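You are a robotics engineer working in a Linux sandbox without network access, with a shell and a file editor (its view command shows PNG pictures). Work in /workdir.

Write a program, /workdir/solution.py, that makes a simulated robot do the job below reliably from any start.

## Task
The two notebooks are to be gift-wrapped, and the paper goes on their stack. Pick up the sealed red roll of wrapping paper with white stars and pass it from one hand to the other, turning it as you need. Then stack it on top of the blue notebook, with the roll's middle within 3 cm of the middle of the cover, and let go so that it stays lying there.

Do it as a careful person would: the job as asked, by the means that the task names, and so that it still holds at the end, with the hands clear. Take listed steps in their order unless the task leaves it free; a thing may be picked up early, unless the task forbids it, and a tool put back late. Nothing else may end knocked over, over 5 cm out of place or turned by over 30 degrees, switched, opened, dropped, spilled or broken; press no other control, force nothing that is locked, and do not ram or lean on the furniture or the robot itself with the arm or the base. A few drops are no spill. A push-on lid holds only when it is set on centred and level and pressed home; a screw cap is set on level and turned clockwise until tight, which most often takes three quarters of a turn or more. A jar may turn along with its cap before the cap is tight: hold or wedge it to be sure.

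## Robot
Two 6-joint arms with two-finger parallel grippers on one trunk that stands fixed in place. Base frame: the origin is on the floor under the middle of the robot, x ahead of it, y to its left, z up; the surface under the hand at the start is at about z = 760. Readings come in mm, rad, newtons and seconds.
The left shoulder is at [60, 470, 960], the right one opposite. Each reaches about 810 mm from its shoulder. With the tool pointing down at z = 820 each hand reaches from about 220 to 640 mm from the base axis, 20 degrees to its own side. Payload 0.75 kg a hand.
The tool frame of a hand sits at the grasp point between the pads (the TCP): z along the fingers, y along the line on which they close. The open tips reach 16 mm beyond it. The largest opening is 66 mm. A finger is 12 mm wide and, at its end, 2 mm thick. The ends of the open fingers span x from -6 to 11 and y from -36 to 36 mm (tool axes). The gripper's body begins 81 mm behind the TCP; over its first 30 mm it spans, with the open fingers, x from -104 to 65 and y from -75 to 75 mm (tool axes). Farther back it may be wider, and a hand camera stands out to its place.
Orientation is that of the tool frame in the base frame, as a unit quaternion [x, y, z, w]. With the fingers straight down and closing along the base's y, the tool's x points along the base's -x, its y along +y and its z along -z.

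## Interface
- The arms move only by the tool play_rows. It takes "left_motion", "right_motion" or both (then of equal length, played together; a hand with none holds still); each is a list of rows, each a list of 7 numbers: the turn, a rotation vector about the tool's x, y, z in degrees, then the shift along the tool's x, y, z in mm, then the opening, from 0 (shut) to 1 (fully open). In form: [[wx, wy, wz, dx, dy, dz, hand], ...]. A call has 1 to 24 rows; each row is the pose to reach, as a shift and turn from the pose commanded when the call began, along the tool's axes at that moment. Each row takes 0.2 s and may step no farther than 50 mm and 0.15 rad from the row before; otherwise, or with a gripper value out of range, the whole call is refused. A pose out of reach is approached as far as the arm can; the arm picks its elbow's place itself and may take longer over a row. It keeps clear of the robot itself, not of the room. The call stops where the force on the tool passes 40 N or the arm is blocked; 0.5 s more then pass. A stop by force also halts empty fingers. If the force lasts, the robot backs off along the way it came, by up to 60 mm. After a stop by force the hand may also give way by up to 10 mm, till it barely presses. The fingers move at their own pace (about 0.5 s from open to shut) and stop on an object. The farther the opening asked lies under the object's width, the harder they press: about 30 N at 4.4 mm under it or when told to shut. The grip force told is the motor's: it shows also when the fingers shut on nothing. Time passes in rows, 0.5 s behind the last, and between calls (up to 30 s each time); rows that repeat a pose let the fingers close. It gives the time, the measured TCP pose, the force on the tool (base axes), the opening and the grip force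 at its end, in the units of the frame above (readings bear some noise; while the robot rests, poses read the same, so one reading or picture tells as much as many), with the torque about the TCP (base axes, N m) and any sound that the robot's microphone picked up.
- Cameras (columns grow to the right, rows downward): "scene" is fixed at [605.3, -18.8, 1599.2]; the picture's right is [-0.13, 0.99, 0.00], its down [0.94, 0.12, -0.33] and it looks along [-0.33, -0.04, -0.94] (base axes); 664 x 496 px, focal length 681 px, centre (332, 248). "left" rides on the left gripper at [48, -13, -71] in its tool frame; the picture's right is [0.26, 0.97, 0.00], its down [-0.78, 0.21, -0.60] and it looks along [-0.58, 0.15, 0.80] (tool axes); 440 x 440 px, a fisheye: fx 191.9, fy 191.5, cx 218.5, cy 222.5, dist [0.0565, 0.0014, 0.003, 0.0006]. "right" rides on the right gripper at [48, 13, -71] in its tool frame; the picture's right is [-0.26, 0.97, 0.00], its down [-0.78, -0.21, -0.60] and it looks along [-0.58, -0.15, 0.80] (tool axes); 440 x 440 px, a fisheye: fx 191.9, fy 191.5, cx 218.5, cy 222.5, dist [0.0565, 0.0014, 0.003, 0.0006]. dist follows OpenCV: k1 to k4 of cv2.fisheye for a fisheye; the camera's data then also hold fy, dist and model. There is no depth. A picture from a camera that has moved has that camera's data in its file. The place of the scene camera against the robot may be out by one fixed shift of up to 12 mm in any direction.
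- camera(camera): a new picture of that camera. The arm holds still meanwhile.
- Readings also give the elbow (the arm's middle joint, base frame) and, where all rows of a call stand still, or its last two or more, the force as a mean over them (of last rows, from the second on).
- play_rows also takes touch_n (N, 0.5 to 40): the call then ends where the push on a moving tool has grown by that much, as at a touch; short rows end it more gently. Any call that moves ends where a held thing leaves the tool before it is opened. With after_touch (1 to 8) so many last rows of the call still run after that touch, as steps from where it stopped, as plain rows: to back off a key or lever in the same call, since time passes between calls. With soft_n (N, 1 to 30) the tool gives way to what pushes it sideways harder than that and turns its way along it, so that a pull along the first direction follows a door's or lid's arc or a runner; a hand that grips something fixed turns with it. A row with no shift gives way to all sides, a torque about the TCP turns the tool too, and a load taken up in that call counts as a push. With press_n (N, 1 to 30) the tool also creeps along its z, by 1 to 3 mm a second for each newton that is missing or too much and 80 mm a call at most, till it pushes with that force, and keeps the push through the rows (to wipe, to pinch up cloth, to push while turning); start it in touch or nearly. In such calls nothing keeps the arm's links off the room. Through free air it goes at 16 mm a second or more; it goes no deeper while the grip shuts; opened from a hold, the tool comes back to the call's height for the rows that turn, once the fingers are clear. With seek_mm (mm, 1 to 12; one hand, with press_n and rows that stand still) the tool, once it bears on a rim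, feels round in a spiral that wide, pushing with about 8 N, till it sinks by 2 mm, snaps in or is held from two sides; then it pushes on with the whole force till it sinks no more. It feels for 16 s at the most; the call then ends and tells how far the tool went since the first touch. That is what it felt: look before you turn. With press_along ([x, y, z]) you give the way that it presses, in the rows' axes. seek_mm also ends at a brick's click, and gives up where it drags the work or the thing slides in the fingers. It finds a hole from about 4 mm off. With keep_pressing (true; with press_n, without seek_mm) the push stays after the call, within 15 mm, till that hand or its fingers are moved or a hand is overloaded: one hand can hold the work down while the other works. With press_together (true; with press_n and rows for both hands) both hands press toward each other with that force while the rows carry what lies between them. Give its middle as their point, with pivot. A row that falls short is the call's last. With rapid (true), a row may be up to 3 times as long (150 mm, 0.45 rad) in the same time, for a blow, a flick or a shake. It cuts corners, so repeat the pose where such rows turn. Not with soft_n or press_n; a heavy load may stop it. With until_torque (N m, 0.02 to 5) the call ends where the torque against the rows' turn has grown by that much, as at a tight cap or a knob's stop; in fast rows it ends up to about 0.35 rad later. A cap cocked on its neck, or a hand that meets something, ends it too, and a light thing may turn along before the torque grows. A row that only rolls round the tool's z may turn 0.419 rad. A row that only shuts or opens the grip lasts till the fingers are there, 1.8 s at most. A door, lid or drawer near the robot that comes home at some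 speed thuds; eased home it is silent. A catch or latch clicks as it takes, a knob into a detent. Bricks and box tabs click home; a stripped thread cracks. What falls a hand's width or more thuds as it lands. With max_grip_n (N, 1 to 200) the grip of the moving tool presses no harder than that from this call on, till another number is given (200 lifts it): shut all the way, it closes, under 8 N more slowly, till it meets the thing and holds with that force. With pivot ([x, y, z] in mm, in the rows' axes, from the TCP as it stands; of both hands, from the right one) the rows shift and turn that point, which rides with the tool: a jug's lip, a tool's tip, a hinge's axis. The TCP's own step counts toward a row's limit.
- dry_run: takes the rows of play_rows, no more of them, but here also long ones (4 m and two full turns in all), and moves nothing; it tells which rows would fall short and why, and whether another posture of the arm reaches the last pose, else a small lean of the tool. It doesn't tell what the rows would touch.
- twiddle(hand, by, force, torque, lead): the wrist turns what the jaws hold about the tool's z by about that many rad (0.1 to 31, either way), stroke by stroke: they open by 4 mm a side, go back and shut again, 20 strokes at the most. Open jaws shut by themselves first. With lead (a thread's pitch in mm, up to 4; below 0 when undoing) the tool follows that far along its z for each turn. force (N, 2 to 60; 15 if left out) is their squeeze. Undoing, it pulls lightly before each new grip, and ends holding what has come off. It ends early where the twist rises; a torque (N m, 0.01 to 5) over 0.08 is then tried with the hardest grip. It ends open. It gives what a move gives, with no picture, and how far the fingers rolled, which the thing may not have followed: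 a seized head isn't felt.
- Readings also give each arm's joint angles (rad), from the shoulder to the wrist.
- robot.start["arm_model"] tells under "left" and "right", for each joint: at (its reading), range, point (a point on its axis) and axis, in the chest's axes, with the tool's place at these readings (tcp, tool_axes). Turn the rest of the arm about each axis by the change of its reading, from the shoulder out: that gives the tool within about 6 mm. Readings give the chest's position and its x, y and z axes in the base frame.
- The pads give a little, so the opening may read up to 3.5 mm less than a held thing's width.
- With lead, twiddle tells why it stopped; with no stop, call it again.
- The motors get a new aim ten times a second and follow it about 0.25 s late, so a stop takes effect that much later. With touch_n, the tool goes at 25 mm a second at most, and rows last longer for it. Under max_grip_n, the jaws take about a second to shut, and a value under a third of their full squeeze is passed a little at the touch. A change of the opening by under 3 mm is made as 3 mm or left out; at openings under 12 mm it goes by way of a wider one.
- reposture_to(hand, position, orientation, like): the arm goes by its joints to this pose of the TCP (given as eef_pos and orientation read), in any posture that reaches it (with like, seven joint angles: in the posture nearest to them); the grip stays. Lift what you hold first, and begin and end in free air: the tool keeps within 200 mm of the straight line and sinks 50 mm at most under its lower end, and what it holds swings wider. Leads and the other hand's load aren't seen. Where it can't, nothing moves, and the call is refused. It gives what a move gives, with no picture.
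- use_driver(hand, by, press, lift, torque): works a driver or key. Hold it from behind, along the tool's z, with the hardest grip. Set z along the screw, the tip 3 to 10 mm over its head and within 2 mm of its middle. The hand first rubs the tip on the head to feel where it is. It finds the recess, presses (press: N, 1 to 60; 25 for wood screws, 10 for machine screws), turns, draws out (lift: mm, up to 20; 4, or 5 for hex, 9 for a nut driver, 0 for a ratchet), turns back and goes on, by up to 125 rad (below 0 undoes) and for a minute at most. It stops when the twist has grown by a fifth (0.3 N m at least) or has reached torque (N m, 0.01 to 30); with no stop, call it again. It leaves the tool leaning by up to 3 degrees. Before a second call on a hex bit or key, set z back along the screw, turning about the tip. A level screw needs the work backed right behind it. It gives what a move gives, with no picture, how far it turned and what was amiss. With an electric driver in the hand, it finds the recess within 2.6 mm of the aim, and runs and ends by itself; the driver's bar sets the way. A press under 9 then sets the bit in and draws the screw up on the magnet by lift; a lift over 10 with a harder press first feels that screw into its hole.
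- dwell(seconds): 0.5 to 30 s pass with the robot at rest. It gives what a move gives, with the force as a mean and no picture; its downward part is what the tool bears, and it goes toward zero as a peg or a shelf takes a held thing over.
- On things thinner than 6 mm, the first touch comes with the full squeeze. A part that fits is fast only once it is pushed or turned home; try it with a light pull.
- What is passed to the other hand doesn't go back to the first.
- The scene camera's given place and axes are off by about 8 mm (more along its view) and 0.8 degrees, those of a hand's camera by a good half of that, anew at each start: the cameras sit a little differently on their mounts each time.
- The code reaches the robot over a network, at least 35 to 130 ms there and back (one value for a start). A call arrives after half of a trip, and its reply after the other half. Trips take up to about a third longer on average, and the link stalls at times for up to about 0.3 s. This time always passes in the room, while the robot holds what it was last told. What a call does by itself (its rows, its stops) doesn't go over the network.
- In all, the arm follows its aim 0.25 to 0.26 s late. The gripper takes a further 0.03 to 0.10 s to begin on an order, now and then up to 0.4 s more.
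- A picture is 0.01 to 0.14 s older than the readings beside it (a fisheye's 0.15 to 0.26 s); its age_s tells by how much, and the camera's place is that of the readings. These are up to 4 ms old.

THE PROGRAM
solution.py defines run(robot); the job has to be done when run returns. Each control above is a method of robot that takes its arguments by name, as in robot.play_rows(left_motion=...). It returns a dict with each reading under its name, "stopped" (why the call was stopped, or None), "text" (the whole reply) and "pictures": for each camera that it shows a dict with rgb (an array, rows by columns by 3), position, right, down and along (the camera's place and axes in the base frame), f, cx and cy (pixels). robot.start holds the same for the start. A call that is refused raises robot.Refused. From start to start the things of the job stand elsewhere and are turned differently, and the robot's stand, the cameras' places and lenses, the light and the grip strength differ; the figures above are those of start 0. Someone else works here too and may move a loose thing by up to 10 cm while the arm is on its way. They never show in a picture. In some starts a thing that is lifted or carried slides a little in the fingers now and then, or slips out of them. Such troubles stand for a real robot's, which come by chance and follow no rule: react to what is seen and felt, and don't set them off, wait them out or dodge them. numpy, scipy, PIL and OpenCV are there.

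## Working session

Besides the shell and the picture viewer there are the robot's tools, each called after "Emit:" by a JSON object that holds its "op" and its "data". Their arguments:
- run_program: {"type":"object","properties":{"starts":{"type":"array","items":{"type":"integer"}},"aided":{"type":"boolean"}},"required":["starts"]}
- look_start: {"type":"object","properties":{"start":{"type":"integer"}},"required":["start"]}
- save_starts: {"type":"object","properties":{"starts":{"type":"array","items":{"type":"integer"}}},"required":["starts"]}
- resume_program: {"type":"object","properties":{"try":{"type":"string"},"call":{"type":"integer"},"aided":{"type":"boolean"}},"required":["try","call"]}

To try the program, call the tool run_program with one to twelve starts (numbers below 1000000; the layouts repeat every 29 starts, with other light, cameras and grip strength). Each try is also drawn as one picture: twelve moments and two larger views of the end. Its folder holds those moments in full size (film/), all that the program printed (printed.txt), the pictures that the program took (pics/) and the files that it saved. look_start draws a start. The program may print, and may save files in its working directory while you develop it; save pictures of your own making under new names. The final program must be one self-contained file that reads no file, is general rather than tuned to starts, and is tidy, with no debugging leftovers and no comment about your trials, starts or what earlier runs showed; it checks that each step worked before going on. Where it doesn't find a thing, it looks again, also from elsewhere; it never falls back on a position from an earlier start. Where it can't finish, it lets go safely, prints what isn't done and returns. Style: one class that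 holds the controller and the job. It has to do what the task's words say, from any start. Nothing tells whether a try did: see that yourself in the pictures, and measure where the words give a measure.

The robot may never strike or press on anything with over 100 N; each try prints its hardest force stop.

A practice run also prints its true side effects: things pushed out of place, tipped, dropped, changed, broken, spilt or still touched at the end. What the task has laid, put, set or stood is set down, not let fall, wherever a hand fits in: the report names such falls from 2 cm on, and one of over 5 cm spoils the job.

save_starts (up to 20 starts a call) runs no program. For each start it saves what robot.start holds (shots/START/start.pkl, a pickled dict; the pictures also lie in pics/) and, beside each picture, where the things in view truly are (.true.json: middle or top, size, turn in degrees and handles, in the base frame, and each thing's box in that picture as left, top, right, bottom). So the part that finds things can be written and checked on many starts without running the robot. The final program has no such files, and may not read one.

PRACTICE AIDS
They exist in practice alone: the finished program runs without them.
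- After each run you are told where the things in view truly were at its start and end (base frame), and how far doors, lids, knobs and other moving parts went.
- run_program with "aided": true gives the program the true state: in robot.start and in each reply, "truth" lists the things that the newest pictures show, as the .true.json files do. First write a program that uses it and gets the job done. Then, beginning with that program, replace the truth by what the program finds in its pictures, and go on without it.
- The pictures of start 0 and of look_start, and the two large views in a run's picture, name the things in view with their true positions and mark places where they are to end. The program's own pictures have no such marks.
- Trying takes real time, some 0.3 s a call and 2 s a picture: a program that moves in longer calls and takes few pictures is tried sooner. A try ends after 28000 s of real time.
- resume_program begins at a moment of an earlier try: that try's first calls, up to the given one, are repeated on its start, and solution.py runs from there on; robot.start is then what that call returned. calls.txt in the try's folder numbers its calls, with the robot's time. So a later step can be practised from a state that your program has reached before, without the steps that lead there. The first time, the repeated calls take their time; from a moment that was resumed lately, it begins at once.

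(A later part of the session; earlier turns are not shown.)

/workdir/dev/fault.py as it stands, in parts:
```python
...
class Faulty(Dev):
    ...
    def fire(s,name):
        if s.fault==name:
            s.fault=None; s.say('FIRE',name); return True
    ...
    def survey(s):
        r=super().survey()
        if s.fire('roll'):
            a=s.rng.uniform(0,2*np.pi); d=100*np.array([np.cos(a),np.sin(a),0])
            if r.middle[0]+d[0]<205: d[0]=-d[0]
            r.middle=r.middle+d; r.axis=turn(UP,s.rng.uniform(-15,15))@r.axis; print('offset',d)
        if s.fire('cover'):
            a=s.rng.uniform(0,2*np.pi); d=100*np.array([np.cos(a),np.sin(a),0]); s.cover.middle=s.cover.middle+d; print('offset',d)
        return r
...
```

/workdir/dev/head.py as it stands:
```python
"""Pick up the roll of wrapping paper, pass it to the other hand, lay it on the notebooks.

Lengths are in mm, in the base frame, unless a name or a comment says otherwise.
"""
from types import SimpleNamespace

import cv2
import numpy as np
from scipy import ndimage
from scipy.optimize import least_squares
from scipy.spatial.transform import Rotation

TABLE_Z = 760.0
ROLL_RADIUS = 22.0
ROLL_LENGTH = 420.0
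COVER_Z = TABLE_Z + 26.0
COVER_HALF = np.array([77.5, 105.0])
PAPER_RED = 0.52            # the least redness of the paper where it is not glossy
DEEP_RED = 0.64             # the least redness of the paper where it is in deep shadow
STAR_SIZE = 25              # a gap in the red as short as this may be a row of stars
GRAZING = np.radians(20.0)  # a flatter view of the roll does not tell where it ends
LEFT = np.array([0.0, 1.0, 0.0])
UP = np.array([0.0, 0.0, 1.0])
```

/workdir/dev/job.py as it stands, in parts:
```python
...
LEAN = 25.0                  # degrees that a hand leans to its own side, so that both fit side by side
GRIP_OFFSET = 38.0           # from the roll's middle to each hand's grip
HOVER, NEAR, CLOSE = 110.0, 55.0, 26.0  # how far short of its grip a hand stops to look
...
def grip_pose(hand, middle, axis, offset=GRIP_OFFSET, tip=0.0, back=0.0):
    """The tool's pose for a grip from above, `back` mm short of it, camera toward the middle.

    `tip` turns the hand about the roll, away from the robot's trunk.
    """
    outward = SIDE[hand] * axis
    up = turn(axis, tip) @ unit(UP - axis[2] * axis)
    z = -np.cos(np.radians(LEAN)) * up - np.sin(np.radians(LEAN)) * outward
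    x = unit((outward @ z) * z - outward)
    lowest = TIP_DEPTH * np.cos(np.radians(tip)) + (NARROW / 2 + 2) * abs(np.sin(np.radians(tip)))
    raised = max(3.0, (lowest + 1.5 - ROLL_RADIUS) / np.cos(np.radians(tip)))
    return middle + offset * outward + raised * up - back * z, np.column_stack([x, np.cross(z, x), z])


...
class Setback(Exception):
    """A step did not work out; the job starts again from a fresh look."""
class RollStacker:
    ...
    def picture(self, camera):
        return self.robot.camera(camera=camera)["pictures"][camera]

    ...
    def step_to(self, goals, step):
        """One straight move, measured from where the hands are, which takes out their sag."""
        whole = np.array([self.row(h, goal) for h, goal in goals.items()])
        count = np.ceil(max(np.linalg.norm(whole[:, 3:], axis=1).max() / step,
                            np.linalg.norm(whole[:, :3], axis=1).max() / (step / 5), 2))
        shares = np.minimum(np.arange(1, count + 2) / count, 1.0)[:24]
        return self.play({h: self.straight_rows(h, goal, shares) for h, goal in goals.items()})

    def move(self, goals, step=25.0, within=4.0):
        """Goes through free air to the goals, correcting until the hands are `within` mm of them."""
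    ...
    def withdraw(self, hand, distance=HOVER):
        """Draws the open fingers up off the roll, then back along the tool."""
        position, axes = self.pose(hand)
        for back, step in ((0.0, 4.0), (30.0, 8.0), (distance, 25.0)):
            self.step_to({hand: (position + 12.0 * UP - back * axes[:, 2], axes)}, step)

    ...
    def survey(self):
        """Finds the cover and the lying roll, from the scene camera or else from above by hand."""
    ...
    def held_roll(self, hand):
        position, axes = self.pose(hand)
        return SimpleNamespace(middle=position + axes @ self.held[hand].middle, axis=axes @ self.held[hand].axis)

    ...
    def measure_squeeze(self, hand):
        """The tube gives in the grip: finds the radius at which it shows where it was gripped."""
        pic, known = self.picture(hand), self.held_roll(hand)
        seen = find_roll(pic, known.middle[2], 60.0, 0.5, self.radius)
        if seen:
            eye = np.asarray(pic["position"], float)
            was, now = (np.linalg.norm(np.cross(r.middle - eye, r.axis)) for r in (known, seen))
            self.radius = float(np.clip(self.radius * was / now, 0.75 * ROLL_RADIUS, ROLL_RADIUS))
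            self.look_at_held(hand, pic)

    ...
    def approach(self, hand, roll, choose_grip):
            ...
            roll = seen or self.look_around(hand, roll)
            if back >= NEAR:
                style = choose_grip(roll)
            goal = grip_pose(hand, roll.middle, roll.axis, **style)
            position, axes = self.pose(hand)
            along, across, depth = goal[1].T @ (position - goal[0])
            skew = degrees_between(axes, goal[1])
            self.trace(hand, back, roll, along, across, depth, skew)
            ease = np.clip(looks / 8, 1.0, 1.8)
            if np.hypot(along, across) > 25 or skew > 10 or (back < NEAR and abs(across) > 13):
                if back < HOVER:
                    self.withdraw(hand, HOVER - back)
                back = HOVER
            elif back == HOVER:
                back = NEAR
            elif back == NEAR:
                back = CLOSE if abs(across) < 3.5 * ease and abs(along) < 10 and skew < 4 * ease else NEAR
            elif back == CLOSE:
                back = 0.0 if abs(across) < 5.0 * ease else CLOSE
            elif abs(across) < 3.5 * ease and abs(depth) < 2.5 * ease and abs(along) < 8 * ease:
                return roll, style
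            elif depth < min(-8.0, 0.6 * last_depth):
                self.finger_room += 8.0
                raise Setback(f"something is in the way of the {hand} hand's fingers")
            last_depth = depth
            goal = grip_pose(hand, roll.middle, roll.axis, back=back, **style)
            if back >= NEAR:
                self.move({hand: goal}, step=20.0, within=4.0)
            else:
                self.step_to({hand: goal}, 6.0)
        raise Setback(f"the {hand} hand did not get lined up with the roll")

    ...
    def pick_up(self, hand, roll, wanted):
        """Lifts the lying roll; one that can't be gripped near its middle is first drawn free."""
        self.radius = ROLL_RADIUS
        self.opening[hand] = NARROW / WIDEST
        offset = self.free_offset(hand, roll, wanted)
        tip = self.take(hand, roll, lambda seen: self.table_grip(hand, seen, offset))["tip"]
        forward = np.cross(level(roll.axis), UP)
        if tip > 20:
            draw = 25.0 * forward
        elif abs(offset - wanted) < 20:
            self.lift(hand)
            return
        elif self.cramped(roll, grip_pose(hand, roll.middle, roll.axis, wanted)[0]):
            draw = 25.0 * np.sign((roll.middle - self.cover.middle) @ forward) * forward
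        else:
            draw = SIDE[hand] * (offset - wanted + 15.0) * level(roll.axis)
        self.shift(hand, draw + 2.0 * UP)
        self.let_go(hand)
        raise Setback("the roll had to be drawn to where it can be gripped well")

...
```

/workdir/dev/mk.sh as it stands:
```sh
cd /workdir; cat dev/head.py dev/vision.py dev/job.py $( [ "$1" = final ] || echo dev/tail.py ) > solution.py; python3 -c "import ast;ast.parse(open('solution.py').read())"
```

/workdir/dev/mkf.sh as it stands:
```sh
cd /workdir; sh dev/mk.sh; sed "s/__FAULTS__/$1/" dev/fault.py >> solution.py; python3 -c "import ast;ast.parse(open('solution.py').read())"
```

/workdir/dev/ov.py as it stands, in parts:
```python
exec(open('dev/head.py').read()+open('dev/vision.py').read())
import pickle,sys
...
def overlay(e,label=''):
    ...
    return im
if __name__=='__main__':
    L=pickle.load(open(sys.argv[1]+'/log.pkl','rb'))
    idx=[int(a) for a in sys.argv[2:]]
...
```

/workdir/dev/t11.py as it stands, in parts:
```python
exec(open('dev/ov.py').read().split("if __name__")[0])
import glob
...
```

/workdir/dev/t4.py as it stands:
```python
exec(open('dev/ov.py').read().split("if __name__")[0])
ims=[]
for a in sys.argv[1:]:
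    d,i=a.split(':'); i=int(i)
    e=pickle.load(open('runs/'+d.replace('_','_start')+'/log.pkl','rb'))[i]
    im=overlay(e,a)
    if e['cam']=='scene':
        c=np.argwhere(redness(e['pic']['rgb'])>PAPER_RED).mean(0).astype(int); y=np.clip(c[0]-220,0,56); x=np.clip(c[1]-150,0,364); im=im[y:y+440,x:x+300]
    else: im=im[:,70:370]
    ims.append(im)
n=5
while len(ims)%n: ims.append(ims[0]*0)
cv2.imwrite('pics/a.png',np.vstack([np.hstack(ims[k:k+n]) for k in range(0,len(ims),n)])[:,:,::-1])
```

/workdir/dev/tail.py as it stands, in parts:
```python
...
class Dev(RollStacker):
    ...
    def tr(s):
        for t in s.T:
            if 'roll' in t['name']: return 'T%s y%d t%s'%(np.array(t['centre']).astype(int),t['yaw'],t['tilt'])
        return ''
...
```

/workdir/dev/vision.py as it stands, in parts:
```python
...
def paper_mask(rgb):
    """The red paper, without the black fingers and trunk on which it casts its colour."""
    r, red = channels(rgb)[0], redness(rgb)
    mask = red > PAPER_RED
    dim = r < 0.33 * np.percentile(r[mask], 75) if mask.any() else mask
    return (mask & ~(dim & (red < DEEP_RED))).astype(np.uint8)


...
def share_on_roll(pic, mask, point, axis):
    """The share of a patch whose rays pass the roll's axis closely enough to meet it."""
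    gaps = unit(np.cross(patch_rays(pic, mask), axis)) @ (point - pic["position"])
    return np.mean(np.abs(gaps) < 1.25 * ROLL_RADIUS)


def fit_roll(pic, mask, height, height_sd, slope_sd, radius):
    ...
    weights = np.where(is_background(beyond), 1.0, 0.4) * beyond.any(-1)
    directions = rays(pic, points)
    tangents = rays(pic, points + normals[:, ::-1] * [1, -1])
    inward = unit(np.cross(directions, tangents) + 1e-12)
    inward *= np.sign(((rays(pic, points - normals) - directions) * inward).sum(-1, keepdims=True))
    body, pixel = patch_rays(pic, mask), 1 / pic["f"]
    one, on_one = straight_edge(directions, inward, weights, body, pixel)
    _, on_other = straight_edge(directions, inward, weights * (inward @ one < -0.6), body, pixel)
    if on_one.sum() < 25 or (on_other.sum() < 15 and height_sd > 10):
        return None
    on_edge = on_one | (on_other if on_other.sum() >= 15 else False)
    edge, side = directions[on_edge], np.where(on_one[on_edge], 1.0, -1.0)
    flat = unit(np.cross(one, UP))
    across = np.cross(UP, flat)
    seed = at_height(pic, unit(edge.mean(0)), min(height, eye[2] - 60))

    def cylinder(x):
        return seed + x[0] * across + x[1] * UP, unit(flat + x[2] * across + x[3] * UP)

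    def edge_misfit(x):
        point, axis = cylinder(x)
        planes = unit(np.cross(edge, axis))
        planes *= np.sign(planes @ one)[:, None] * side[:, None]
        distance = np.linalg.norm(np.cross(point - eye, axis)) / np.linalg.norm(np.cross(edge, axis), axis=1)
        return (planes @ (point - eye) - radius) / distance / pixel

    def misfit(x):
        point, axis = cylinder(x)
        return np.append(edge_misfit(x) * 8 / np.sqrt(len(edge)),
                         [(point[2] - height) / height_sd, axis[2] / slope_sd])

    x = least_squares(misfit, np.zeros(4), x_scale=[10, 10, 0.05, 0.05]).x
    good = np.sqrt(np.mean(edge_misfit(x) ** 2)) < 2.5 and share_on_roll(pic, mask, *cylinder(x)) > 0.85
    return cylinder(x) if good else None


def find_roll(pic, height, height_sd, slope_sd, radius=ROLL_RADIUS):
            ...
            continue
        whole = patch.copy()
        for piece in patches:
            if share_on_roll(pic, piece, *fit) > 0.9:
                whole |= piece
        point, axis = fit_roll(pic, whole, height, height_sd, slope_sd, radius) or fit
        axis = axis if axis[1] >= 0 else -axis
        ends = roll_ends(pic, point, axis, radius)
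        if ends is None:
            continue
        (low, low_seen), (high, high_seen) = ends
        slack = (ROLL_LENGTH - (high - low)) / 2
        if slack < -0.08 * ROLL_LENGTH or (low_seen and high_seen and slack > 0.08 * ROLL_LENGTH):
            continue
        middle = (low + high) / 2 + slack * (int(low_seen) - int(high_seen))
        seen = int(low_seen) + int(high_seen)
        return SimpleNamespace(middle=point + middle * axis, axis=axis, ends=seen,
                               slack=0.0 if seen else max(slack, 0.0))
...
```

View /workdir/pics/a.png

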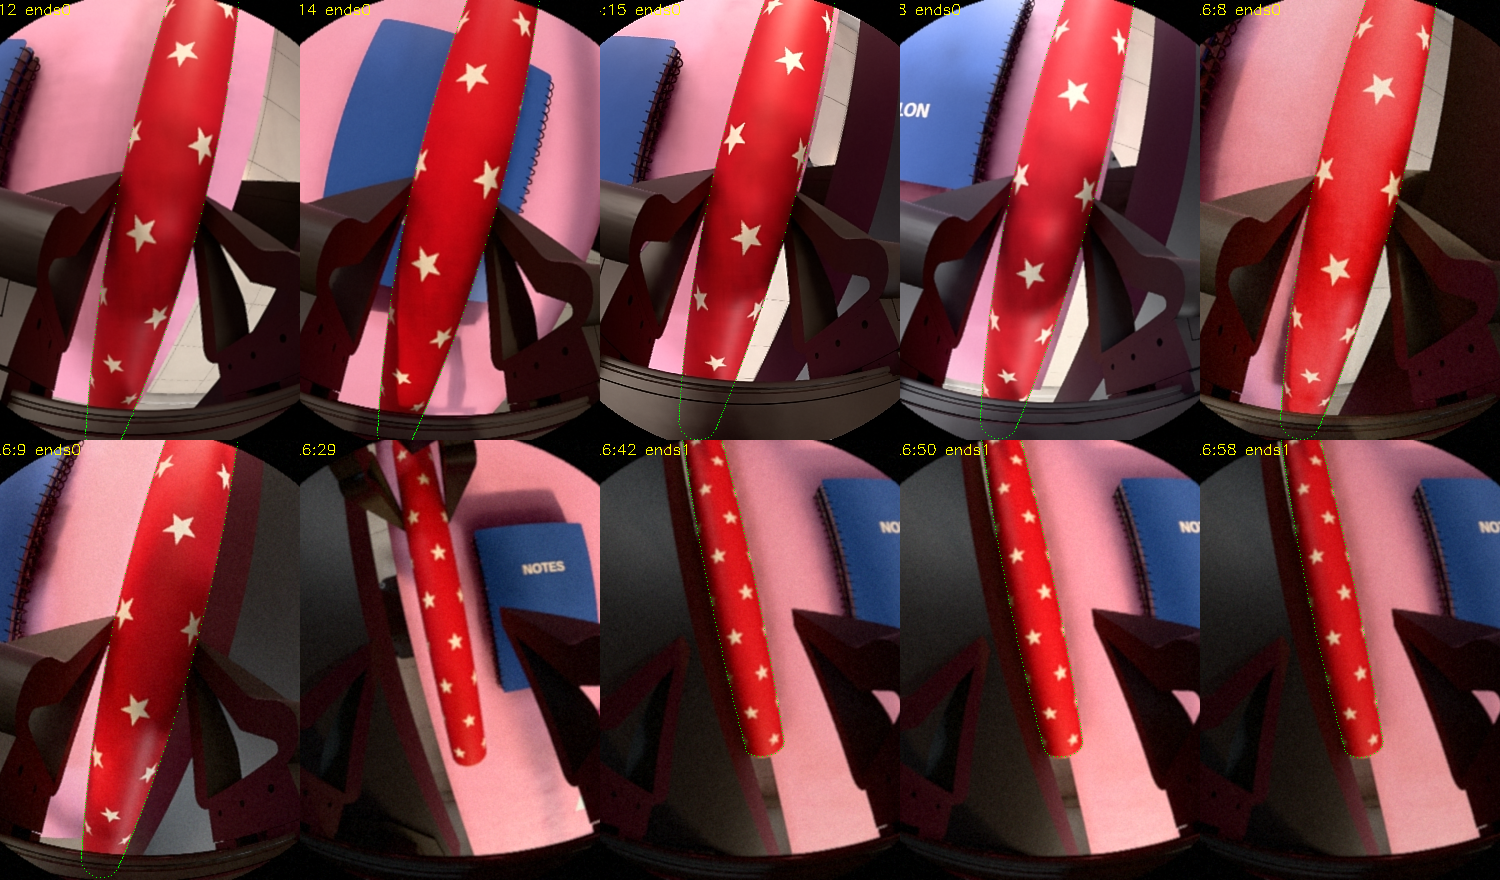

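```bash
cd /workdir && python3 - <<'EOF'
p='/workdir/dev/job.py'
s=open(p).read()
def rep(a,b):
    global s
    assert s.count(a)==1,a
    s=s.replace(a,b)
rep('''        pic, known = self.picture(hand), self.held_roll(hand)
''','''        self.radius = max(self.state[hand + "_width"] / 2 + 0.6, 0.82 * ROLL_RADIUS)
        pic, known = self.picture(hand), self.held_roll(hand)
''')
rep('''self.radius = float(np.clip(self.radius * was / now, 0.75 * ROLL_RADIUS, ROLL_RADIUS))''',
    '''self.radius *= np.clip(was / now, 0.95, 1.08)''')
rep('''    `tip` turns the hand about the roll, away from the robot's trunk.
''','''    `tip` turns the hand about the roll, away from the robot's trunk; a steeply tipped hand
    also keeps its rear finger close to the roll.
''')
rep('''    return middle + offset * outward + raised * up - back * z, np.column_stack([x, np.cross(z, x), z])
''','''    ahead = max(tip - STEEP_TIP, 0.0) * 0.4 * np.cross(axis, up)
    position = middle + offset * outward + raised * up + ahead - back * z
    return position, np.column_stack([x, np.cross(z, x), z])
''')
rep('''GRIP_OFFSET = 38.0 ''','''STEEP_TIP = 20.0             # degrees of tip from which a grip serves to draw the roll, not to lift it
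GRIP_OFFSET = 38.0 ''')
rep('''        if tip > 20:''','''        if tip > STEEP_TIP:''')
rep('''            elif abs(across) < 3.5 * ease and abs(depth) < 2.5 * ease and abs(along) < 8 * ease:
                return roll, style
            elif depth < min(-8.0, 0.6 * last_depth):
                self.finger_room += 8.0
                raise Setback(f"something is in the way of the {hand} hand's fingers")
''','''            elif stalled and depth < (-16.0 if style.get("tip", 0.0) > STEEP_TIP else -7.0):
                self.finger_room += 8.0
                raise Setback(f"something is in the way of the {hand} hand's fingers")
            elif abs(across) < 3.5 * ease and abs(along) < 8 * ease and (stalled or abs(depth) < 2.5 * ease):
                return roll, style
''')
rep('''            ease = np.clip(looks / 8, 1.0, 1.8)
''','''            ease = np.clip(looks / 8, 1.0, 1.8)
            stalled = depth < min(0.6 * last_depth, -2.5)
''')
open(p,'w').write(s)
p='/workdir/dev/fault.py'
s=open(p).read()
rep('''        if s.fire('roll'):''','''        if s.fire('trunk'):
            h='left' if r.middle[1]>0 else 'right'; s.opening[h]=0.0
            m=r.middle.copy(); m[2]=778
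            s.move({h:grip_pose(h,m+[50,0,70],r.axis,0,30)},within=10); s.move({h:grip_pose(h,m+[50,0,0],r.axis,0,30)},within=10,step=10)
            m[0]=228; s.step_to({h:grip_pose(h,m,r.axis,0,30)},12.0); s.withdraw(h); s.opening[h]=1.0
            r=super().survey(); print('pushed to',s.tr())
        if s.fire('roll'):''')
open(p,'w').write(s)
EOF
sh dev/mkf.sh "['trunk']"; python3 -c "print([(n,n%29) for n in (1026,1045,1047,1050,1052,1056)])"
```

```text
[(1026, 11), (1045, 1), (1047, 3), (1050, 6), (1052, 8), (1056, 12)]
```

Emit:
{"op": "run_program", "data": {"starts": [1045,1047,1050,1052,1056], "aided": true}}

```text
start 1045: the program ran to its end; ended at 120 s after 109 calls; force stops 0; side effects: none; picture: runs/017_start1045/film.png
truly, at the start (base frame, mm): sealed wrapping paper roll middle [249.0, 47.0, 782.0], turned -90.0 degrees; notebook middle [450.0, 114.0, 779.0], turned 0.0 degrees; notebook middle [450.0, 114.0, 766.0], turned 0.0 degrees; bonbon charm middle [554.0, -75.0, 763.0], turned -117.0 degrees; punch ram middle [710.0, 220.0, 793.0], slid to -0.0 (shut 0.0, open 10.0); punch lever middle [724.0, 220.0, 809.0], turned to -0.0 degrees (shut 0.0, open 12.0); circle punch middle [731.0, 220.0, 782.0], turned -90.0 degrees; paper strip middle [720.0, 150.0, 760.0], its own corners [[648.0, 186.0, 760.0], [643.0, 127.0, 760.0], [792.0, 113.0, 760.0], [797.0, 173.0, 760.0]], 100% lying open
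truly, at the end (base frame, mm): sealed wrapping paper roll middle [449.0, 116.0, 808.0], turned -87.0 degrees; notebook middle [450.0, 114.0, 779.0], turned 0.0 degrees; notebook middle [450.0, 114.0, 766.0], turned 0.0 degrees; striped card middle [625.0, -446.0, 760.0], its own corners [[475.0, -336.0, 760.0], [473.0, -550.0, 760.0], [770.0, -554.0, 760.0], [772.0, -339.0, 760.0]], 100% lying open; ruler middle [664.0, -455.0, 761.0], turned -91.0 degrees; bonbon charm middle [554.0, -75.0, 763.0], turned -117.0 degrees; graphite pencil middle [707.0, -413.0, 764.0], turned 106.0 degrees
truly, parts that move: punch ram slides from 0 (shut) to 10 (open) mm: -0 at the start, -0 to -0 on the way, -0 at the end; punch lever turns from 0 (shut) to 12 (open) degrees: -0 at the start, -0 to -0 on the way, -0 at the end
FAULT trunk
pushed to T[211  46 782] y-88 t0
Looking again: the roll had to be drawn to where it can be gripped well.
Done: the roll lies on the notebook, 2 mm from the cover's middle.

start 1047: the program ran to its end; ended at 97 s after 98 calls; force stops 0; side effects: none; picture: runs/017_start1047/film.png
truly, at the start (base frame, mm): sealed wrapping paper roll middle [247.0, 8.0, 782.0], turned -90.0 degrees; notebook middle [450.0, 136.0, 779.0], turned 0.0 degrees; notebook middle [450.0, 136.0, 766.0], turned 0.0 degrees; bonbon charm middle [554.0, -54.0, 763.0], turned -117.0 degrees
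truly, at the end (base frame, mm): sealed wrapping paper roll middle [448.0, 133.0, 808.0], turned -90.0 degrees; notebook middle [450.0, 136.0, 779.0], turned 0.0 degrees; notebook middle [450.0, 136.0, 766.0], turned 0.0 degrees; striped card middle [625.0, -345.0, 760.0], its own corners [[475.0, -236.0, 760.0], [473.0, -450.0, 760.0], [770.0, -454.0, 760.0], [772.0, -239.0, 760.0]], 100% lying open; creasing pen middle [560.0, -624.0, 765.0], turned 6.0 degrees; ruler middle [664.0, -355.0, 761.0], turned -91.0 degrees; paper burnisher middle [552.0, -685.0, 763.0], turned -4.0 degrees; bonbon charm middle [554.0, -54.0, 763.0], turned -117.0 degrees; graphite pencil middle [707.0, -313.0, 764.0], turned 106.0 degrees
truly, parts that move: punch ram slides from 0 (shut) to 10 (open) mm: -0 at the start, -0 to -0 on the way, -0 at the end; punch lever turns from 0 (shut) to 12 (open) degrees: -0 at the start, -0 to -0 on the way, -0 at the end
FAULT trunk
pushed to T[217   6 783] y-87 t16
Done: the roll lies on the notebook, 4 mm from the cover's middle.

start 1050: the program ran to its end; ended at 120 s after 124 calls; force stops 0; side effects: none; picture: runs/017_start1050/film.png
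truly, at the start (base frame, mm): sealed wrapping paper roll middle [249.0, -37.0, 782.0], turned -90.0 degrees; notebook middle [450.0, 71.0, 779.0], turned 0.0 degrees; notebook middle [450.0, 71.0, 766.0], turned 0.0 degrees; bonbon charm middle [554.0, -118.0, 763.0], turned -117.0 degrees; punch ram middle [710.0, 220.0, 793.0], slid to -0.0 (shut 0.0, open 10.0); punch lever middle [724.0, 220.0, 809.0], turned to -0.0 degrees (shut 0.0, open 12.0); circle punch middle [731.0, 220.0, 782.0], turned -90.0 degrees; paper strip middle [720.0, 150.0, 760.0], its own corners [[648.0, 186.0, 760.0], [643.0, 127.0, 760.0], [792.0, 114.0, 760.0], [797.0, 173.0, 760.0]], 100% lying open
truly, at the end (base frame, mm): sealed wrapping paper roll middle [455.0, 77.0, 808.0], turned -89.0 degrees; notebook middle [450.0, 71.0, 779.0], turned 0.0 degrees; striped card middle [625.0, -445.0, 760.0], its own corners [[475.0, -336.0, 760.0], [473.0, -550.0, 760.0], [770.0, -554.0, 760.0], [772.0, -339.0, 760.0]], 100% lying open; notebook middle [450.0, 71.0, 766.0], turned 0.0 degrees; bonbon charm middle [554.0, -118.0, 763.0], turned -117.0 degrees; ruler middle [664.0, -455.0, 761.0], turned -91.0 degrees; graphite pencil middle [707.0, -413.0, 764.0], turned 106.0 degrees
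truly, parts that move: punch ram slides from 0 (shut) to 10 (open) mm: -0 at the start, -0 to -0 on the way, -0 at the end; punch lever turns from 0 (shut) to 12 (open) degrees: -0 at the start, -0 to -0 on the way, -0 at the end
FAULT trunk
pushed to T[204 -36 783] y-92 t20
Looking again: the roll had to be drawn to where it can be gripped well.
Done: the roll lies on the notebook, 8 mm from the cover's middle.

start 1052: the program ran to its end; ended at 110 s after 118 calls; force stops 0; side effects: none; picture: runs/017_start1052/film.png
truly, at the start (base frame, mm): sealed wrapping paper roll middle [239.0, -31.0, 782.0], turned -90.0 degrees; notebook middle [450.0, 112.0, 779.0], turned 0.0 degrees; notebook middle [450.0, 112.0, 766.0], turned 0.0 degrees; bonbon charm middle [554.0, -78.0, 763.0], turned -117.0 degrees; punch ram middle [710.0, 270.0, 793.0], slid to -0.0 (shut 0.0, open 10.0); punch lever middle [724.0, 270.0, 809.0], turned to -0.0 degrees (shut 0.0, open 12.0); circle punch middle [731.0, 270.0, 782.0], turned -90.0 degrees; paper strip middle [720.0, 200.0, 760.0], its own corners [[648.0, 236.0, 760.0], [643.0, 177.0, 760.0], [792.0, 164.0, 760.0], [797.0, 223.0, 760.0]], 100% lying open
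truly, at the end (base frame, mm): sealed wrapping paper roll middle [445.0, 109.0, 808.0], turned -87.0 degrees; notebook middle [450.0, 112.0, 779.0], turned 0.0 degrees; notebook middle [450.0, 112.0, 766.0], turned 0.0 degrees; striped card middle [625.0, -395.0, 760.0], its own corners [[475.0, -286.0, 760.0], [473.0, -500.0, 760.0], [770.0, -504.0, 760.0], [772.0, -289.0, 760.0]], 100% lying open; ruler middle [664.0, -405.0, 761.0], turned -91.0 degrees; bonbon charm middle [554.0, -78.0, 763.0], turned -117.0 degrees; graphite pencil middle [707.0, -363.0, 764.0], turned 106.0 degrees
truly, parts that move: punch ram slides from 0 (shut) to 10 (open) mm: -0 at the start, -0 to -0 on the way, -0 at the end; punch lever turns from 0 (shut) to 12 (open) degrees: -0 at the start, -0 to -0 on the way, -0 at the end
FAULT trunk
pushed to T[225 -30 783] y-88 t19
Done: the roll lies on the notebook, 6 mm from the cover's middle.

start 1056: the program ran to its end; ended at 120 s after 111 calls; force stops 0; side effects: none; picture: runs/017_start1056/film.png
truly, at the start (base frame, mm): sealed wrapping paper roll middle [253.0, -9.0, 782.0], turned -90.0 degrees; notebook middle [421.0, -20.0, 779.0], turned 0.0 degrees; bonbon charm middle [525.0, -210.0, 763.0], turned -117.0 degrees; notebook middle [421.0, -20.0, 766.0], turned 0.0 degrees; punch ram middle [710.0, 270.0, 793.0], slid to -0.0 (shut 0.0, open 10.0); striped card middle [625.0, -396.0, 760.0], its own corners [[475.0, -286.0, 760.0], [473.0, -500.0, 760.0], [770.0, -504.0, 760.0], [772.0, -289.0, 760.0]], 100% lying open; punch lever middle [724.0, 270.0, 809.0], turned to -0.0 degrees (shut 0.0, open 12.0); paper strip middle [720.0, 200.0, 760.0], its own corners [[648.0, 236.0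, 760.0], [643.0, 177.0, 760.0], [792.0, 163.0, 760.0], [797.0, 223.0, 760.0]], 100% lying open; circle punch middle [731.0, 270.0, 782.0], turned -90.0 degrees; ruler middle [664.0, -405.0, 761.0], turned -91.0 degrees; graphite pencil middle [707.0, -363.0, 764.0], turned 106.0 degrees
truly, at the end (base frame, mm): sealed wrapping paper roll middle [417.0, -15.0, 808.0], turned -85.0 degrees; notebook middle [421.0, -20.0, 779.0], turned 0.0 degrees; bonbon charm middle [525.0, -210.0, 763.0], turned -117.0 degrees; striped card middle [625.0, -396.0, 760.0], its own corners [[475.0, -286.0, 760.0], [473.0, -500.0, 760.0], [770.0, -504.0, 760.0], [772.0, -289.0, 760.0]], 100% lying open; ruler middle [664.0, -405.0, 761.0], turned -91.0 degrees; notebook middle [421.0, -20.0, 766.0], turned 0.0 degrees; creasing pen middle [560.0, -674.0, 765.0], turned 6.0 degrees; punch ram middle [710.0, 270.0, 793.0], slid to -0.0 (shut 0.0, open 10.0); graphite pencil middle [707.0, -363.0, 764.0], turned 106.0 degrees; punch lever middle [724.0, 270.0, 809.0], turned to -0.0 degrees (shut 0.0, open 12.0)
truly, parts that move: punch ram slides from 0 (shut) to 10 (open) mm: -0 at the start, -0 to -0 on the way, -0 at the end; punch lever turns from 0 (shut) to 12 (open) degrees: -0 at the start, -0 to -0 on the way, -0 at the end
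FAULT trunk
pushed to T[207 -11 782] y-89 t0
Looking again: the roll had to be drawn to where it can be gripped well.
Done: the roll lies on the notebook, 6 mm from the cover's middle.
```

```bash
cd /workdir && python3 dev/sum.py 017 | cut -c1-250; for s in 1050 1056; do grep -v "miss" runs/017_start$s/dev.txt | awk '$1>24 && $1<50' | grep -v "grip " | cut -c1-150 | head -22; echo; done
```

```text
017_start1045 takes 13 ['24', '24', '24'] 35.8:r o26 y-2 z8 l25 w37 F30 | 58.6:r o34 y-2 z2 l25 w37 F31 | 74.7:l o-40 y2 z1 l25 w35 F33
      44.1 RECOVER the roll had to be drawn to where it can be gripped well
      ROLL MOVED 38
      end: 119.8 scene ['232.5', '14.5', '1.1', '2.2']
017_start1047 takes 14 ['18', '18', '6', '12', '12', '12'] 43.6:r o36 y3 z6 l25 w37 F31 | 59.7:l o-40 y1 z2 l25 w36 F33 | 76.3:l o-40 y0 z2 l28 w36 F33
      ROLL MOVED 30
      end: 97.3 scene ['244.9', '2.3', '3.8']
017_start1050 takes 16 ['30', '30', '30', '6', '6', '12', '12'] 34.5:r o36 y-3 z13 l25 w37 F31 | 64.6:r o36 y-3 z2 l25 w37 F31 | 78.8:l o-51 y-1 z3 l25 w36 F32
      32.6 play right 3 [-7.2 -2.2 4.3] [] -> [213.5 -55. 791.4] F [-5.2 -9. 6.7] w 58.1 0.0 ["right hand out of reach, approached as far as the arm can: row 1 (row 1: the arm would meet the robot's body; short by 5.0 mm and 0.0 rad)"]
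      42.4 RECOVER the roll had to be drawn to where it can be gripped well
      ROLL MOVED 45
      end: 120.3 scene ['205.6', '3.7', '4.0']
017_start1052 takes 14 ['12', '6', '6', '24', '6', '12', '18', '18'] 60.2:r o36 y-3 z4 l25 w37 F28 | 75.6:l o-42 y-3 z3 l25 w36 F30
      ROLL MOVED 14
      end: 110.0 scene ['210.3', '5.8', '4.4']
017_start1056 takes 13 ['30', '30', '30'] 42.7:l o-35 y-2 z12 l26 w37 F28 | 70.5:l o-35 y-2 z4 l26 w37 F28 | 84.6:r o42 y-0 z1 l25 w33 F30
      50.7 RECOVER the roll had to be drawn to where it can be gripped well
      ROLL MOVED 46
      end: 120.3 scene ['154.2', '3.8', '5.2']
25.5       play right 9 [33.3 51.9 15.8] [] -> [ 257.7 -107.2  877.8] F [-10.6  -7.9   1.6] w 58.1 0.1  
25.5   take right 110.0 err [   0.7   -3.5 -108.8    1.5] roll [209.  -16.8 785.4] [-4.4  1.9] 0 T[204 -36 783] y-92 t22
27.3       play right 4 [-5.   2.3 56.7] [] -> [237.8 -82.5 835. ] F [2.7 1.7 6. ] w 58.1 0.0  
27.3   take right 55.0 err [  0.9   0.5 -57.7   0.2] roll [207.2 -16.6 783.9] [-4.7  1.8] 0 T[204 -36 783] y-92 t22
29.7       play right 7 [ 4.4  0.6 30.1] [] -> [224.4 -67.4 810.5] F [-6.  -8.8  6.4] w 58.1 0.0  
29.7   take right 26.0 err [  1.    1.1 -26.9   0.2] roll [206.  -16.5 783.2] [-4.6  1.6] 0 T[204 -36 783] y-92 t22
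31.6       play right 6 [-1.  -1.  26.9] [] -> [213.4 -55.2 791.4] F [-5.3 -9.9  6.6] w 58.1 0.0  
31.6   take right 0.0 err [ 1.6  1.2 -2.9  0.1] roll [204.7 -16.4 782.4] [-4.7  1.6] 0 T[204 -36 783] y-92 t22
32.6       play right 3 [-7.2 -2.2  4.3] [] -> [213.5 -55.  791.4] F [-5.2 -9.   6.7] w 58.1 0.0  ["right hand out of reach, approached as far as the 
32.6   take right 0.0 err [ 1.8  1.3 -2.9  0.1] roll [204.7 -16.4 782.4] [-4.7  1.6] 0 T[204 -36 783] y-92 t22
34.5       play right 5 [0. 0. 0.] [] -> [214.  -53.7 790.3] F [-6.1 -9.3  3.8] w 36.7 30.8  
34.5   held right off 36.3 foot [-6.2 -3.1 13. ] lean 25.4 w 36.7 30.8 d38.5 roll [207.1 -16.5 780.3] [-4.4  1.5] T[207 -35 781] y-92 t27
36.2       play right 4 [ 12.1  22.1 -14.6] [] -> [239.9 -52.1 794.2] F [ -9.6 -10.6   3.8] w 36.7 30.7  
37.9       play right 5 [0. 0. 0.] [] -> [241.  -51.6 794.8] F [-6.4 -6.2  5.3] w 57.8 0.1  
39.3       play right 4 [ 12.7 -11.1 -19.2] [] -> [241.2 -52.3 804.9] F [  2.8   5.7 -10.4] w 57.8 0.0  
40.9       play right 5 [ -1.4  -1.6 -30.1] [] -> [252.  -65.6 830.4] F [ 8.8 11.6 -8.2] w 57.8 0.0  
42.4       play right 5 [  4.6   2.3 -82.9] [] -> [ 286.8 -104.7  891.9] F [-0.7  0.7 -9.5] w 57.8 0.0  
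42.4 RECOVER the roll had to be drawn to where it can be gripped well
44.0       play right 5 [0. 0. 0.] [] -> [ 287.2 -104.5  893.4] F [ 1.3  2.4 -8.7] w 66.0 0.0  
45.3       play right 4 [ 4.9 -5.9 -9.2] [] -> [ 286.8 -105.3  903.9] F [-0.8  0.8 -8.3] w 66.0 0.0  
46.9       play right 5 [  1.4  -0.4 -30.9] [] -> [ 299.1 -119.8  929.1] F [-1.2  0.9 -9.8] w 66.0 0.1  
48.5       play right 5 [  0.    0.8 -79.4] [] -> [ 332.8 -159.   988.9] F [-0.4  1.4 -9. ] w 66.0 0.1  

25.5       play left 15 [306.8 -48.9 119.6] [] -> [363.   41.3 977.8] F [-12.7  16.3  -5.6] w 65.9 0.1  
28.7       play left 13 [-303.6   58.  -123.5] [] -> [307.7 365.5 964.8] F [14.1 -2.3 -0.6] w 65.9 0.1  
28.7 survey roll [216.6   9.3 769.8] [-0.6  3.4] 2 cover [429.3 -13.5 786. ] T[207 -11 782] y-89 t0 [[421.0, -20.0, 779.0], [421.0, -20.0, 766.0]]
31.8       play left 12 [211.1  92.8 208.3] [] -> [216.5  89.6 869.2] F [-4.4 12.6  1.8] w 58.0 0.2  
31.8   take left 110.0 err [-20.7  45.7 -92.   30.4] roll [205.8  -2.3 770.8] [-2.4  1.9] 1 T[207 -11 782] y-89 t0
34.6       play left 9 [ 10.2 -52.1   5.2] [] -> [268.4  75.6 867.4] F [-12.7  12.7   0.5] w 58.0 0.0  
34.6   take left 110.0 err [  -0.2   -2.3 -115.3    1.7] roll [201.3  -1.8 765. ] [-2.7  3.7] 0 T[207 -11 782] y-89 t0
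36.6       play left 5 [-5.1  3.3 63.7] [] -> [238.8  54.2 820.2] F [-3.   3.7  4. ] w 58.0 0.2  
36.6   take left 55.0 err [  0.7  -2.  -56.1   0.6] roll [199.5  -1.7 765.6] [-3.   3.5] 0 T[207 -11 782] y-89 t0
39.0       play left 7 [-0.9  2.1 30.1] [] -> [220.4  45.5 795.9] F [-2.5  5.6  4.9] w 58.0 0.0  
39.0   take left 26.0 err [ -2.9   0.8 -21.8   0.9] roll [200.1  -1.9 769. ] [-3.2  3.1] 0 T[207 -11 782] y-89 t0
40.7       play left 5 [ 8.3 -1.9 19.6] [] -> [213.1  33.7 780.6] F [-7.5 15.3  9.6] w 57.8 0.0  
40.7   take left 0.0 err [ 1.6  0.3 -1.2  1.1] roll [200.6  -2.  769.3] [-4.4  3. ] 0 T[208 -16 782] y-91 t25
42.7       play left 5 [0. 0. 0.] [] -> [214.1  31.4 779.6] F [-3.3  6.9  5. ] w 37.1 28.0  
42.7   held left off -35.0 foot [-6.1 -2.3 12.4] lean 26.4 w 37.1 28.0 d40.3 roll [206.   -2.3 764.8] [-5.4  2.8] T[217 -18 781] y-92 t29
44.3       play left 4 [  3.8 -21.  -14.4] [] -> [237.7  32.8 781. ] F [-11.5  13.5   3. ] w 37.1 28.3  
46.0       play left 5 [0. 0. 0.] [] -> [238.1  32.4 781.2] F [-9.7 10.8  5.5] w 58.1 0.0  
47.6       play left 5 [  9.2  11.8 -20.1] [] -> [238.5  32.4 791.9] F [  9.3 -14.2  -9.5] w 58.1 0.0  
49.1       play left 5 [  4.6   0.1 -33. ] [] -> [251.1  43.2 816.7] F [-3.   2.6 -9.3] w 58.1 0.2  
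```

```bash
cd /workdir && grep -v "miss\|play" runs/017_start1052/dev.txt | awk '$1>15 && $1<61' | cut -c1-150; grep -v "miss\|play" runs/017_start1047/dev.txt | awk '$1>15 && $1<44' | cut -c1-150
```

```text
19.7 survey roll [220.6 -34.2 782.6] [1.9 0.1] 1 cover [442.3 105.2 786. ] T[225 -30 783] y-88 t19 [[450.0, 112.0, 779.0], [450.0, 112.0, 766.0]]
25.9 grip right {'offset': np.float64(38.0), 'tip': 12}
25.9   take right 110.0 err [  -3.     9.5 -199.9   12.4] roll [222.5 -34.5 771.2] [ 1.5 -3. ] 2 T[225 -30 783] y-88 t19
31.2 grip right {'offset': np.float64(38.0), 'tip': 6}
31.2   take right 110.0 err [  -1.2   28.4 -191.4    6.1] roll [223.9 -33.3 771.5] [ 1.4 -2.8] 1 T[225 -30 783] y-88 t19
36.3 grip right {'offset': np.float64(38.0), 'tip': 6}
36.3   take right 110.0 err [  -3.    31.4 -191.1    5.7] roll [223.9 -33.6 771.7] [ 1.5 -3.1] 2 T[225 -30 783] y-88 t19
38.5 grip right {'offset': np.float64(38.0), 'tip': 24}
38.5   take right 110.0 err [  -5.5  -29.  -101.1   18.4] roll [220.8 -30.9 773.8] [ 1.9 -2.3] 1 T[225 -30 783] y-88 t19
44.4 grip right {'offset': np.float64(38.0), 'tip': 6}
44.4   take right 110.0 err [   3.8   27.5 -191.4    5.8] roll [223.5 -34.6 771.8] [ 1.4 -2.6] 2 T[225 -30 783] y-88 t19
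49.5 grip right {'offset': np.float64(38.0), 'tip': 12}
49.5   take right 110.0 err [  -0.4   12.6 -192.8   12. ] roll [223.3 -34.2 772.1] [ 1.4 -2.8] 2 T[225 -30 783] y-88 t19
51.7 grip right {'offset': np.float64(38.0), 'tip': 18}
51.7   take right 110.0 err [  -4.3   -8.2 -106.3    6.3] roll [220.4 -31.6 773.9] [ 1.9 -2.5] 1 T[225 -30 783] y-88 t19
53.6 grip right {'offset': np.float64(38.0), 'tip': 18}
53.6   take right 55.0 err [ -1.5   1.8 -56.1   0.4] roll [219.8 -29.  775.1] [ 2.2 -2.3] 1 T[225 -30 783] y-88 t19
56.1   take right 26.0 err [ -0.9   1.  -25.9   0.7] roll [218.7 -29.  776.1] [ 2.3 -2.2] 0 T[225 -30 783] y-88 t19
58.2   take right 0.0 err [1.  1.5 1.2 0.2] roll [218.3 -29.  777. ] [ 2.4 -2. ] 0 T[225 -30 783] y-88 t19
60.2   held right off 35.6 foot [-2.  -3.   4.2] lean 25.0 w 37.0 27.8 d37.8 roll [217.8 -29.  777.3] [ 2.3 -2. ] T[224 -30 783] y-88 t18
21.1 survey roll [219.8   8.9 782. ] [ 2.7 -0. ] 1 cover [453.1 139.  786. ] T[217   6 783] y-87 t16 [[450.0, 136.0, 779.0], [450.0, 136.0, 766.0]]
24.5 grip right {'offset': np.float64(38.0), 'tip': 18}
24.5   take right 110.0 err [-12.5 -21.1 -92.6  19.7] roll [230.1   9.  797.7] [-5.2  1.6] 1 T[217   6 783] y-87 t16
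28.0   take right 110.0 err [  -5.4   28.2 -108.5   18.2] roll [234.5  11.7 799.2] [-5.3  0.7] 1 T[217   6 783] y-87 t16
30.0 grip right {'offset': np.float64(38.0), 'tip': 18}
30.0   take right 110.0 err [   2.6  -25.3 -107.1   18.2] roll [226.1   9.6 797. ] [-4.8  1.6] 1 T[217   6 783] y-87 t16
32.2 grip right {'offset': np.float64(38.0), 'tip': 6}
32.2   take right 110.0 err [  -5.3   13.7 -105.8   12.2] roll [234.6  11.3 798.6] [-5.1  0.6] 1 T[217   6 783] y-87 t16
34.1 grip right {'offset': np.float64(38.0), 'tip': 12}
34.1   take right 110.0 err [   4.7   -4.3 -112.9    5.8] roll [228.4   9.6 798.4] [-5.   1.4] 1 T[217   6 783] y-87 t16
35.9 grip right {'offset': np.float64(38.0), 'tip': 12}
35.9   take right 55.0 err [  2.   -4.3 -52.9   0.8] roll [234.    6.8 796.4] [-5.6  1. ] 1 T[217   6 783] y-87 t16
37.5 grip right {'offset': np.float64(38.0), 'tip': 12}
37.5   take right 55.0 err [  0.7  -1.6 -54.1   0.3] roll [234.2   7.1 796.9] [-5.5  1.1] 1 T[217   6 783] y-87 t16
39.7   take right 26.0 err [ -0.6   0.3 -26.8   0.4] roll [235.4   7.  796.1] [-5.7  1. ] 1 T[217   6 783] y-87 t16
41.6   take right 0.0 err [ 0.8 -0.1 -1.9  0.2] roll [235.2   7.1 795.1] [-5.8  0.7] 0 T[217   6 783] y-87 t16
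43.6   held right off 35.5 foot [-2.7  3.3  5.7] lean 25.3 w 36.8 31.1 d38.1 roll [237.9   6.8 794. ] [-5.   0.8] T[220   9 783] y-87 t11
```

```bash
cd /workdir && python3 dev/t4.py 017_1052:2 017_1052:3 017_1052:4 017_1052:5 017_1056:1 017_1047:2 017_1047:3 017_1047:4 017_1050:1 017_1045:1
```

```text
(no output)
```

View /workdir/pics/a.png

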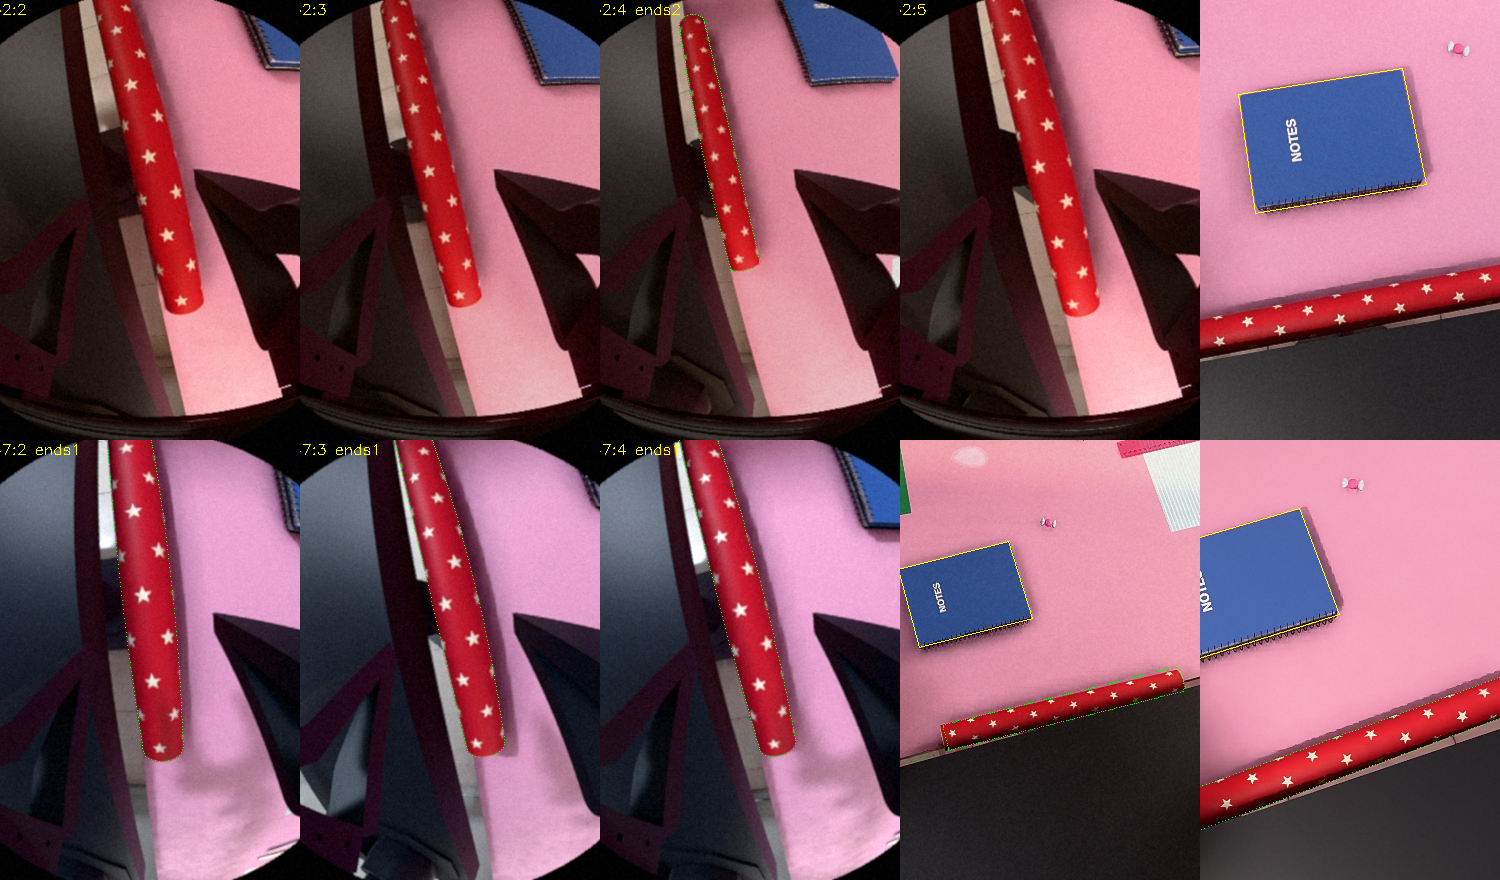

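```bash
cd /workdir && cat > dev/why.py <<'EOF'
src=open('dev/ov.py').read().split("if __name__")[0]
exec(src)
v=open('dev/vision.py').read()
v=v.replace("    if on_one.sum() < 25 or","    print('  patch',mask.sum(),'edges',on_one.sum(),on_other.sum())\n    if on_one.sum() < 25 or")
v=v.replace("    return cylinder(x) if good","    print('  rms %.2f share %.2f'%(np.sqrt(np.mean(edge_misfit(x) ** 2)),share_on_roll(pic, mask, *cylinder(x))),cylinder(x))\n    return cylinder(x) if good")
v=v.replace("        if ends is None:\n","        print('  ends',ends)\n        if ends is None:\n")
exec(v)
ims=[]
for a in sys.argv[1:]:
    d,i=a.split(':'); e=pickle.load(open('runs/'+d.replace('_','_start')+'/log.pkl','rb'))[int(i)]
    print(a); im=overlay(e,a); m=paper_mask(e['pic']['rgb']); im[(m-cv2.erode(m,np.ones((3,3))))>0]=(0,255,255)
    ims.append(im[:,70:370] if e['cam']!='scene' else im[-440:])
cv2.imwrite('pics/a.png',np.hstack(ims)[:,:,::-1])
EOF
python3 dev/why.py 017_1052:2 017_1052:3 017_1052:5 017_1056:1
```

```text
017_1052:2
  patch 12914 edges 291 209
  rms 0.35 share 1.00 (array([222. , -73.9, 777.8]), array([-0. ,  1. , -0.1]))
  patch 12914 edges 291 209
  rms 0.35 share 1.00 (array([222. , -73.9, 777.8]), array([-0. ,  1. , -0.1]))
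  ends [(np.float64(-402.61250186203097), np.False_), (np.float64(188.38749813796903), np.False_)]
017_1052:3
  patch 10690 edges 268 234
  rms 0.37 share 1.00 (array([222. , -60.9, 774.9]), array([-0.,  1., -0.]))
  patch 10690 edges 268 234
  rms 0.37 share 1.00 (array([222. , -60.9, 774.9]), array([-0.,  1., -0.]))
  ends [(np.float64(-486.3393060057225), np.False_), (np.float64(231.66069399427747), np.False_)]
017_1052:5
  patch 12924 edges 247 266
  rms 0.25 share 1.00 (array([221.6, -74.3, 776. ]), array([-0.,  1., -0.]))
  patch 12924 edges 247 266
  rms 0.25 share 1.00 (array([221.6, -74.3, 776. ]), array([-0.,  1., -0.]))
  ends [(np.float64(-452.7727849529713), np.False_), (np.float64(189.22721504702875), np.False_)]
017_1056:1
  patch 10729 edges 277 213
  rms 3.12 share 1.00 (array([221.6,  -0.5, 777.5]), array([-0.,  1., -0.]))
```

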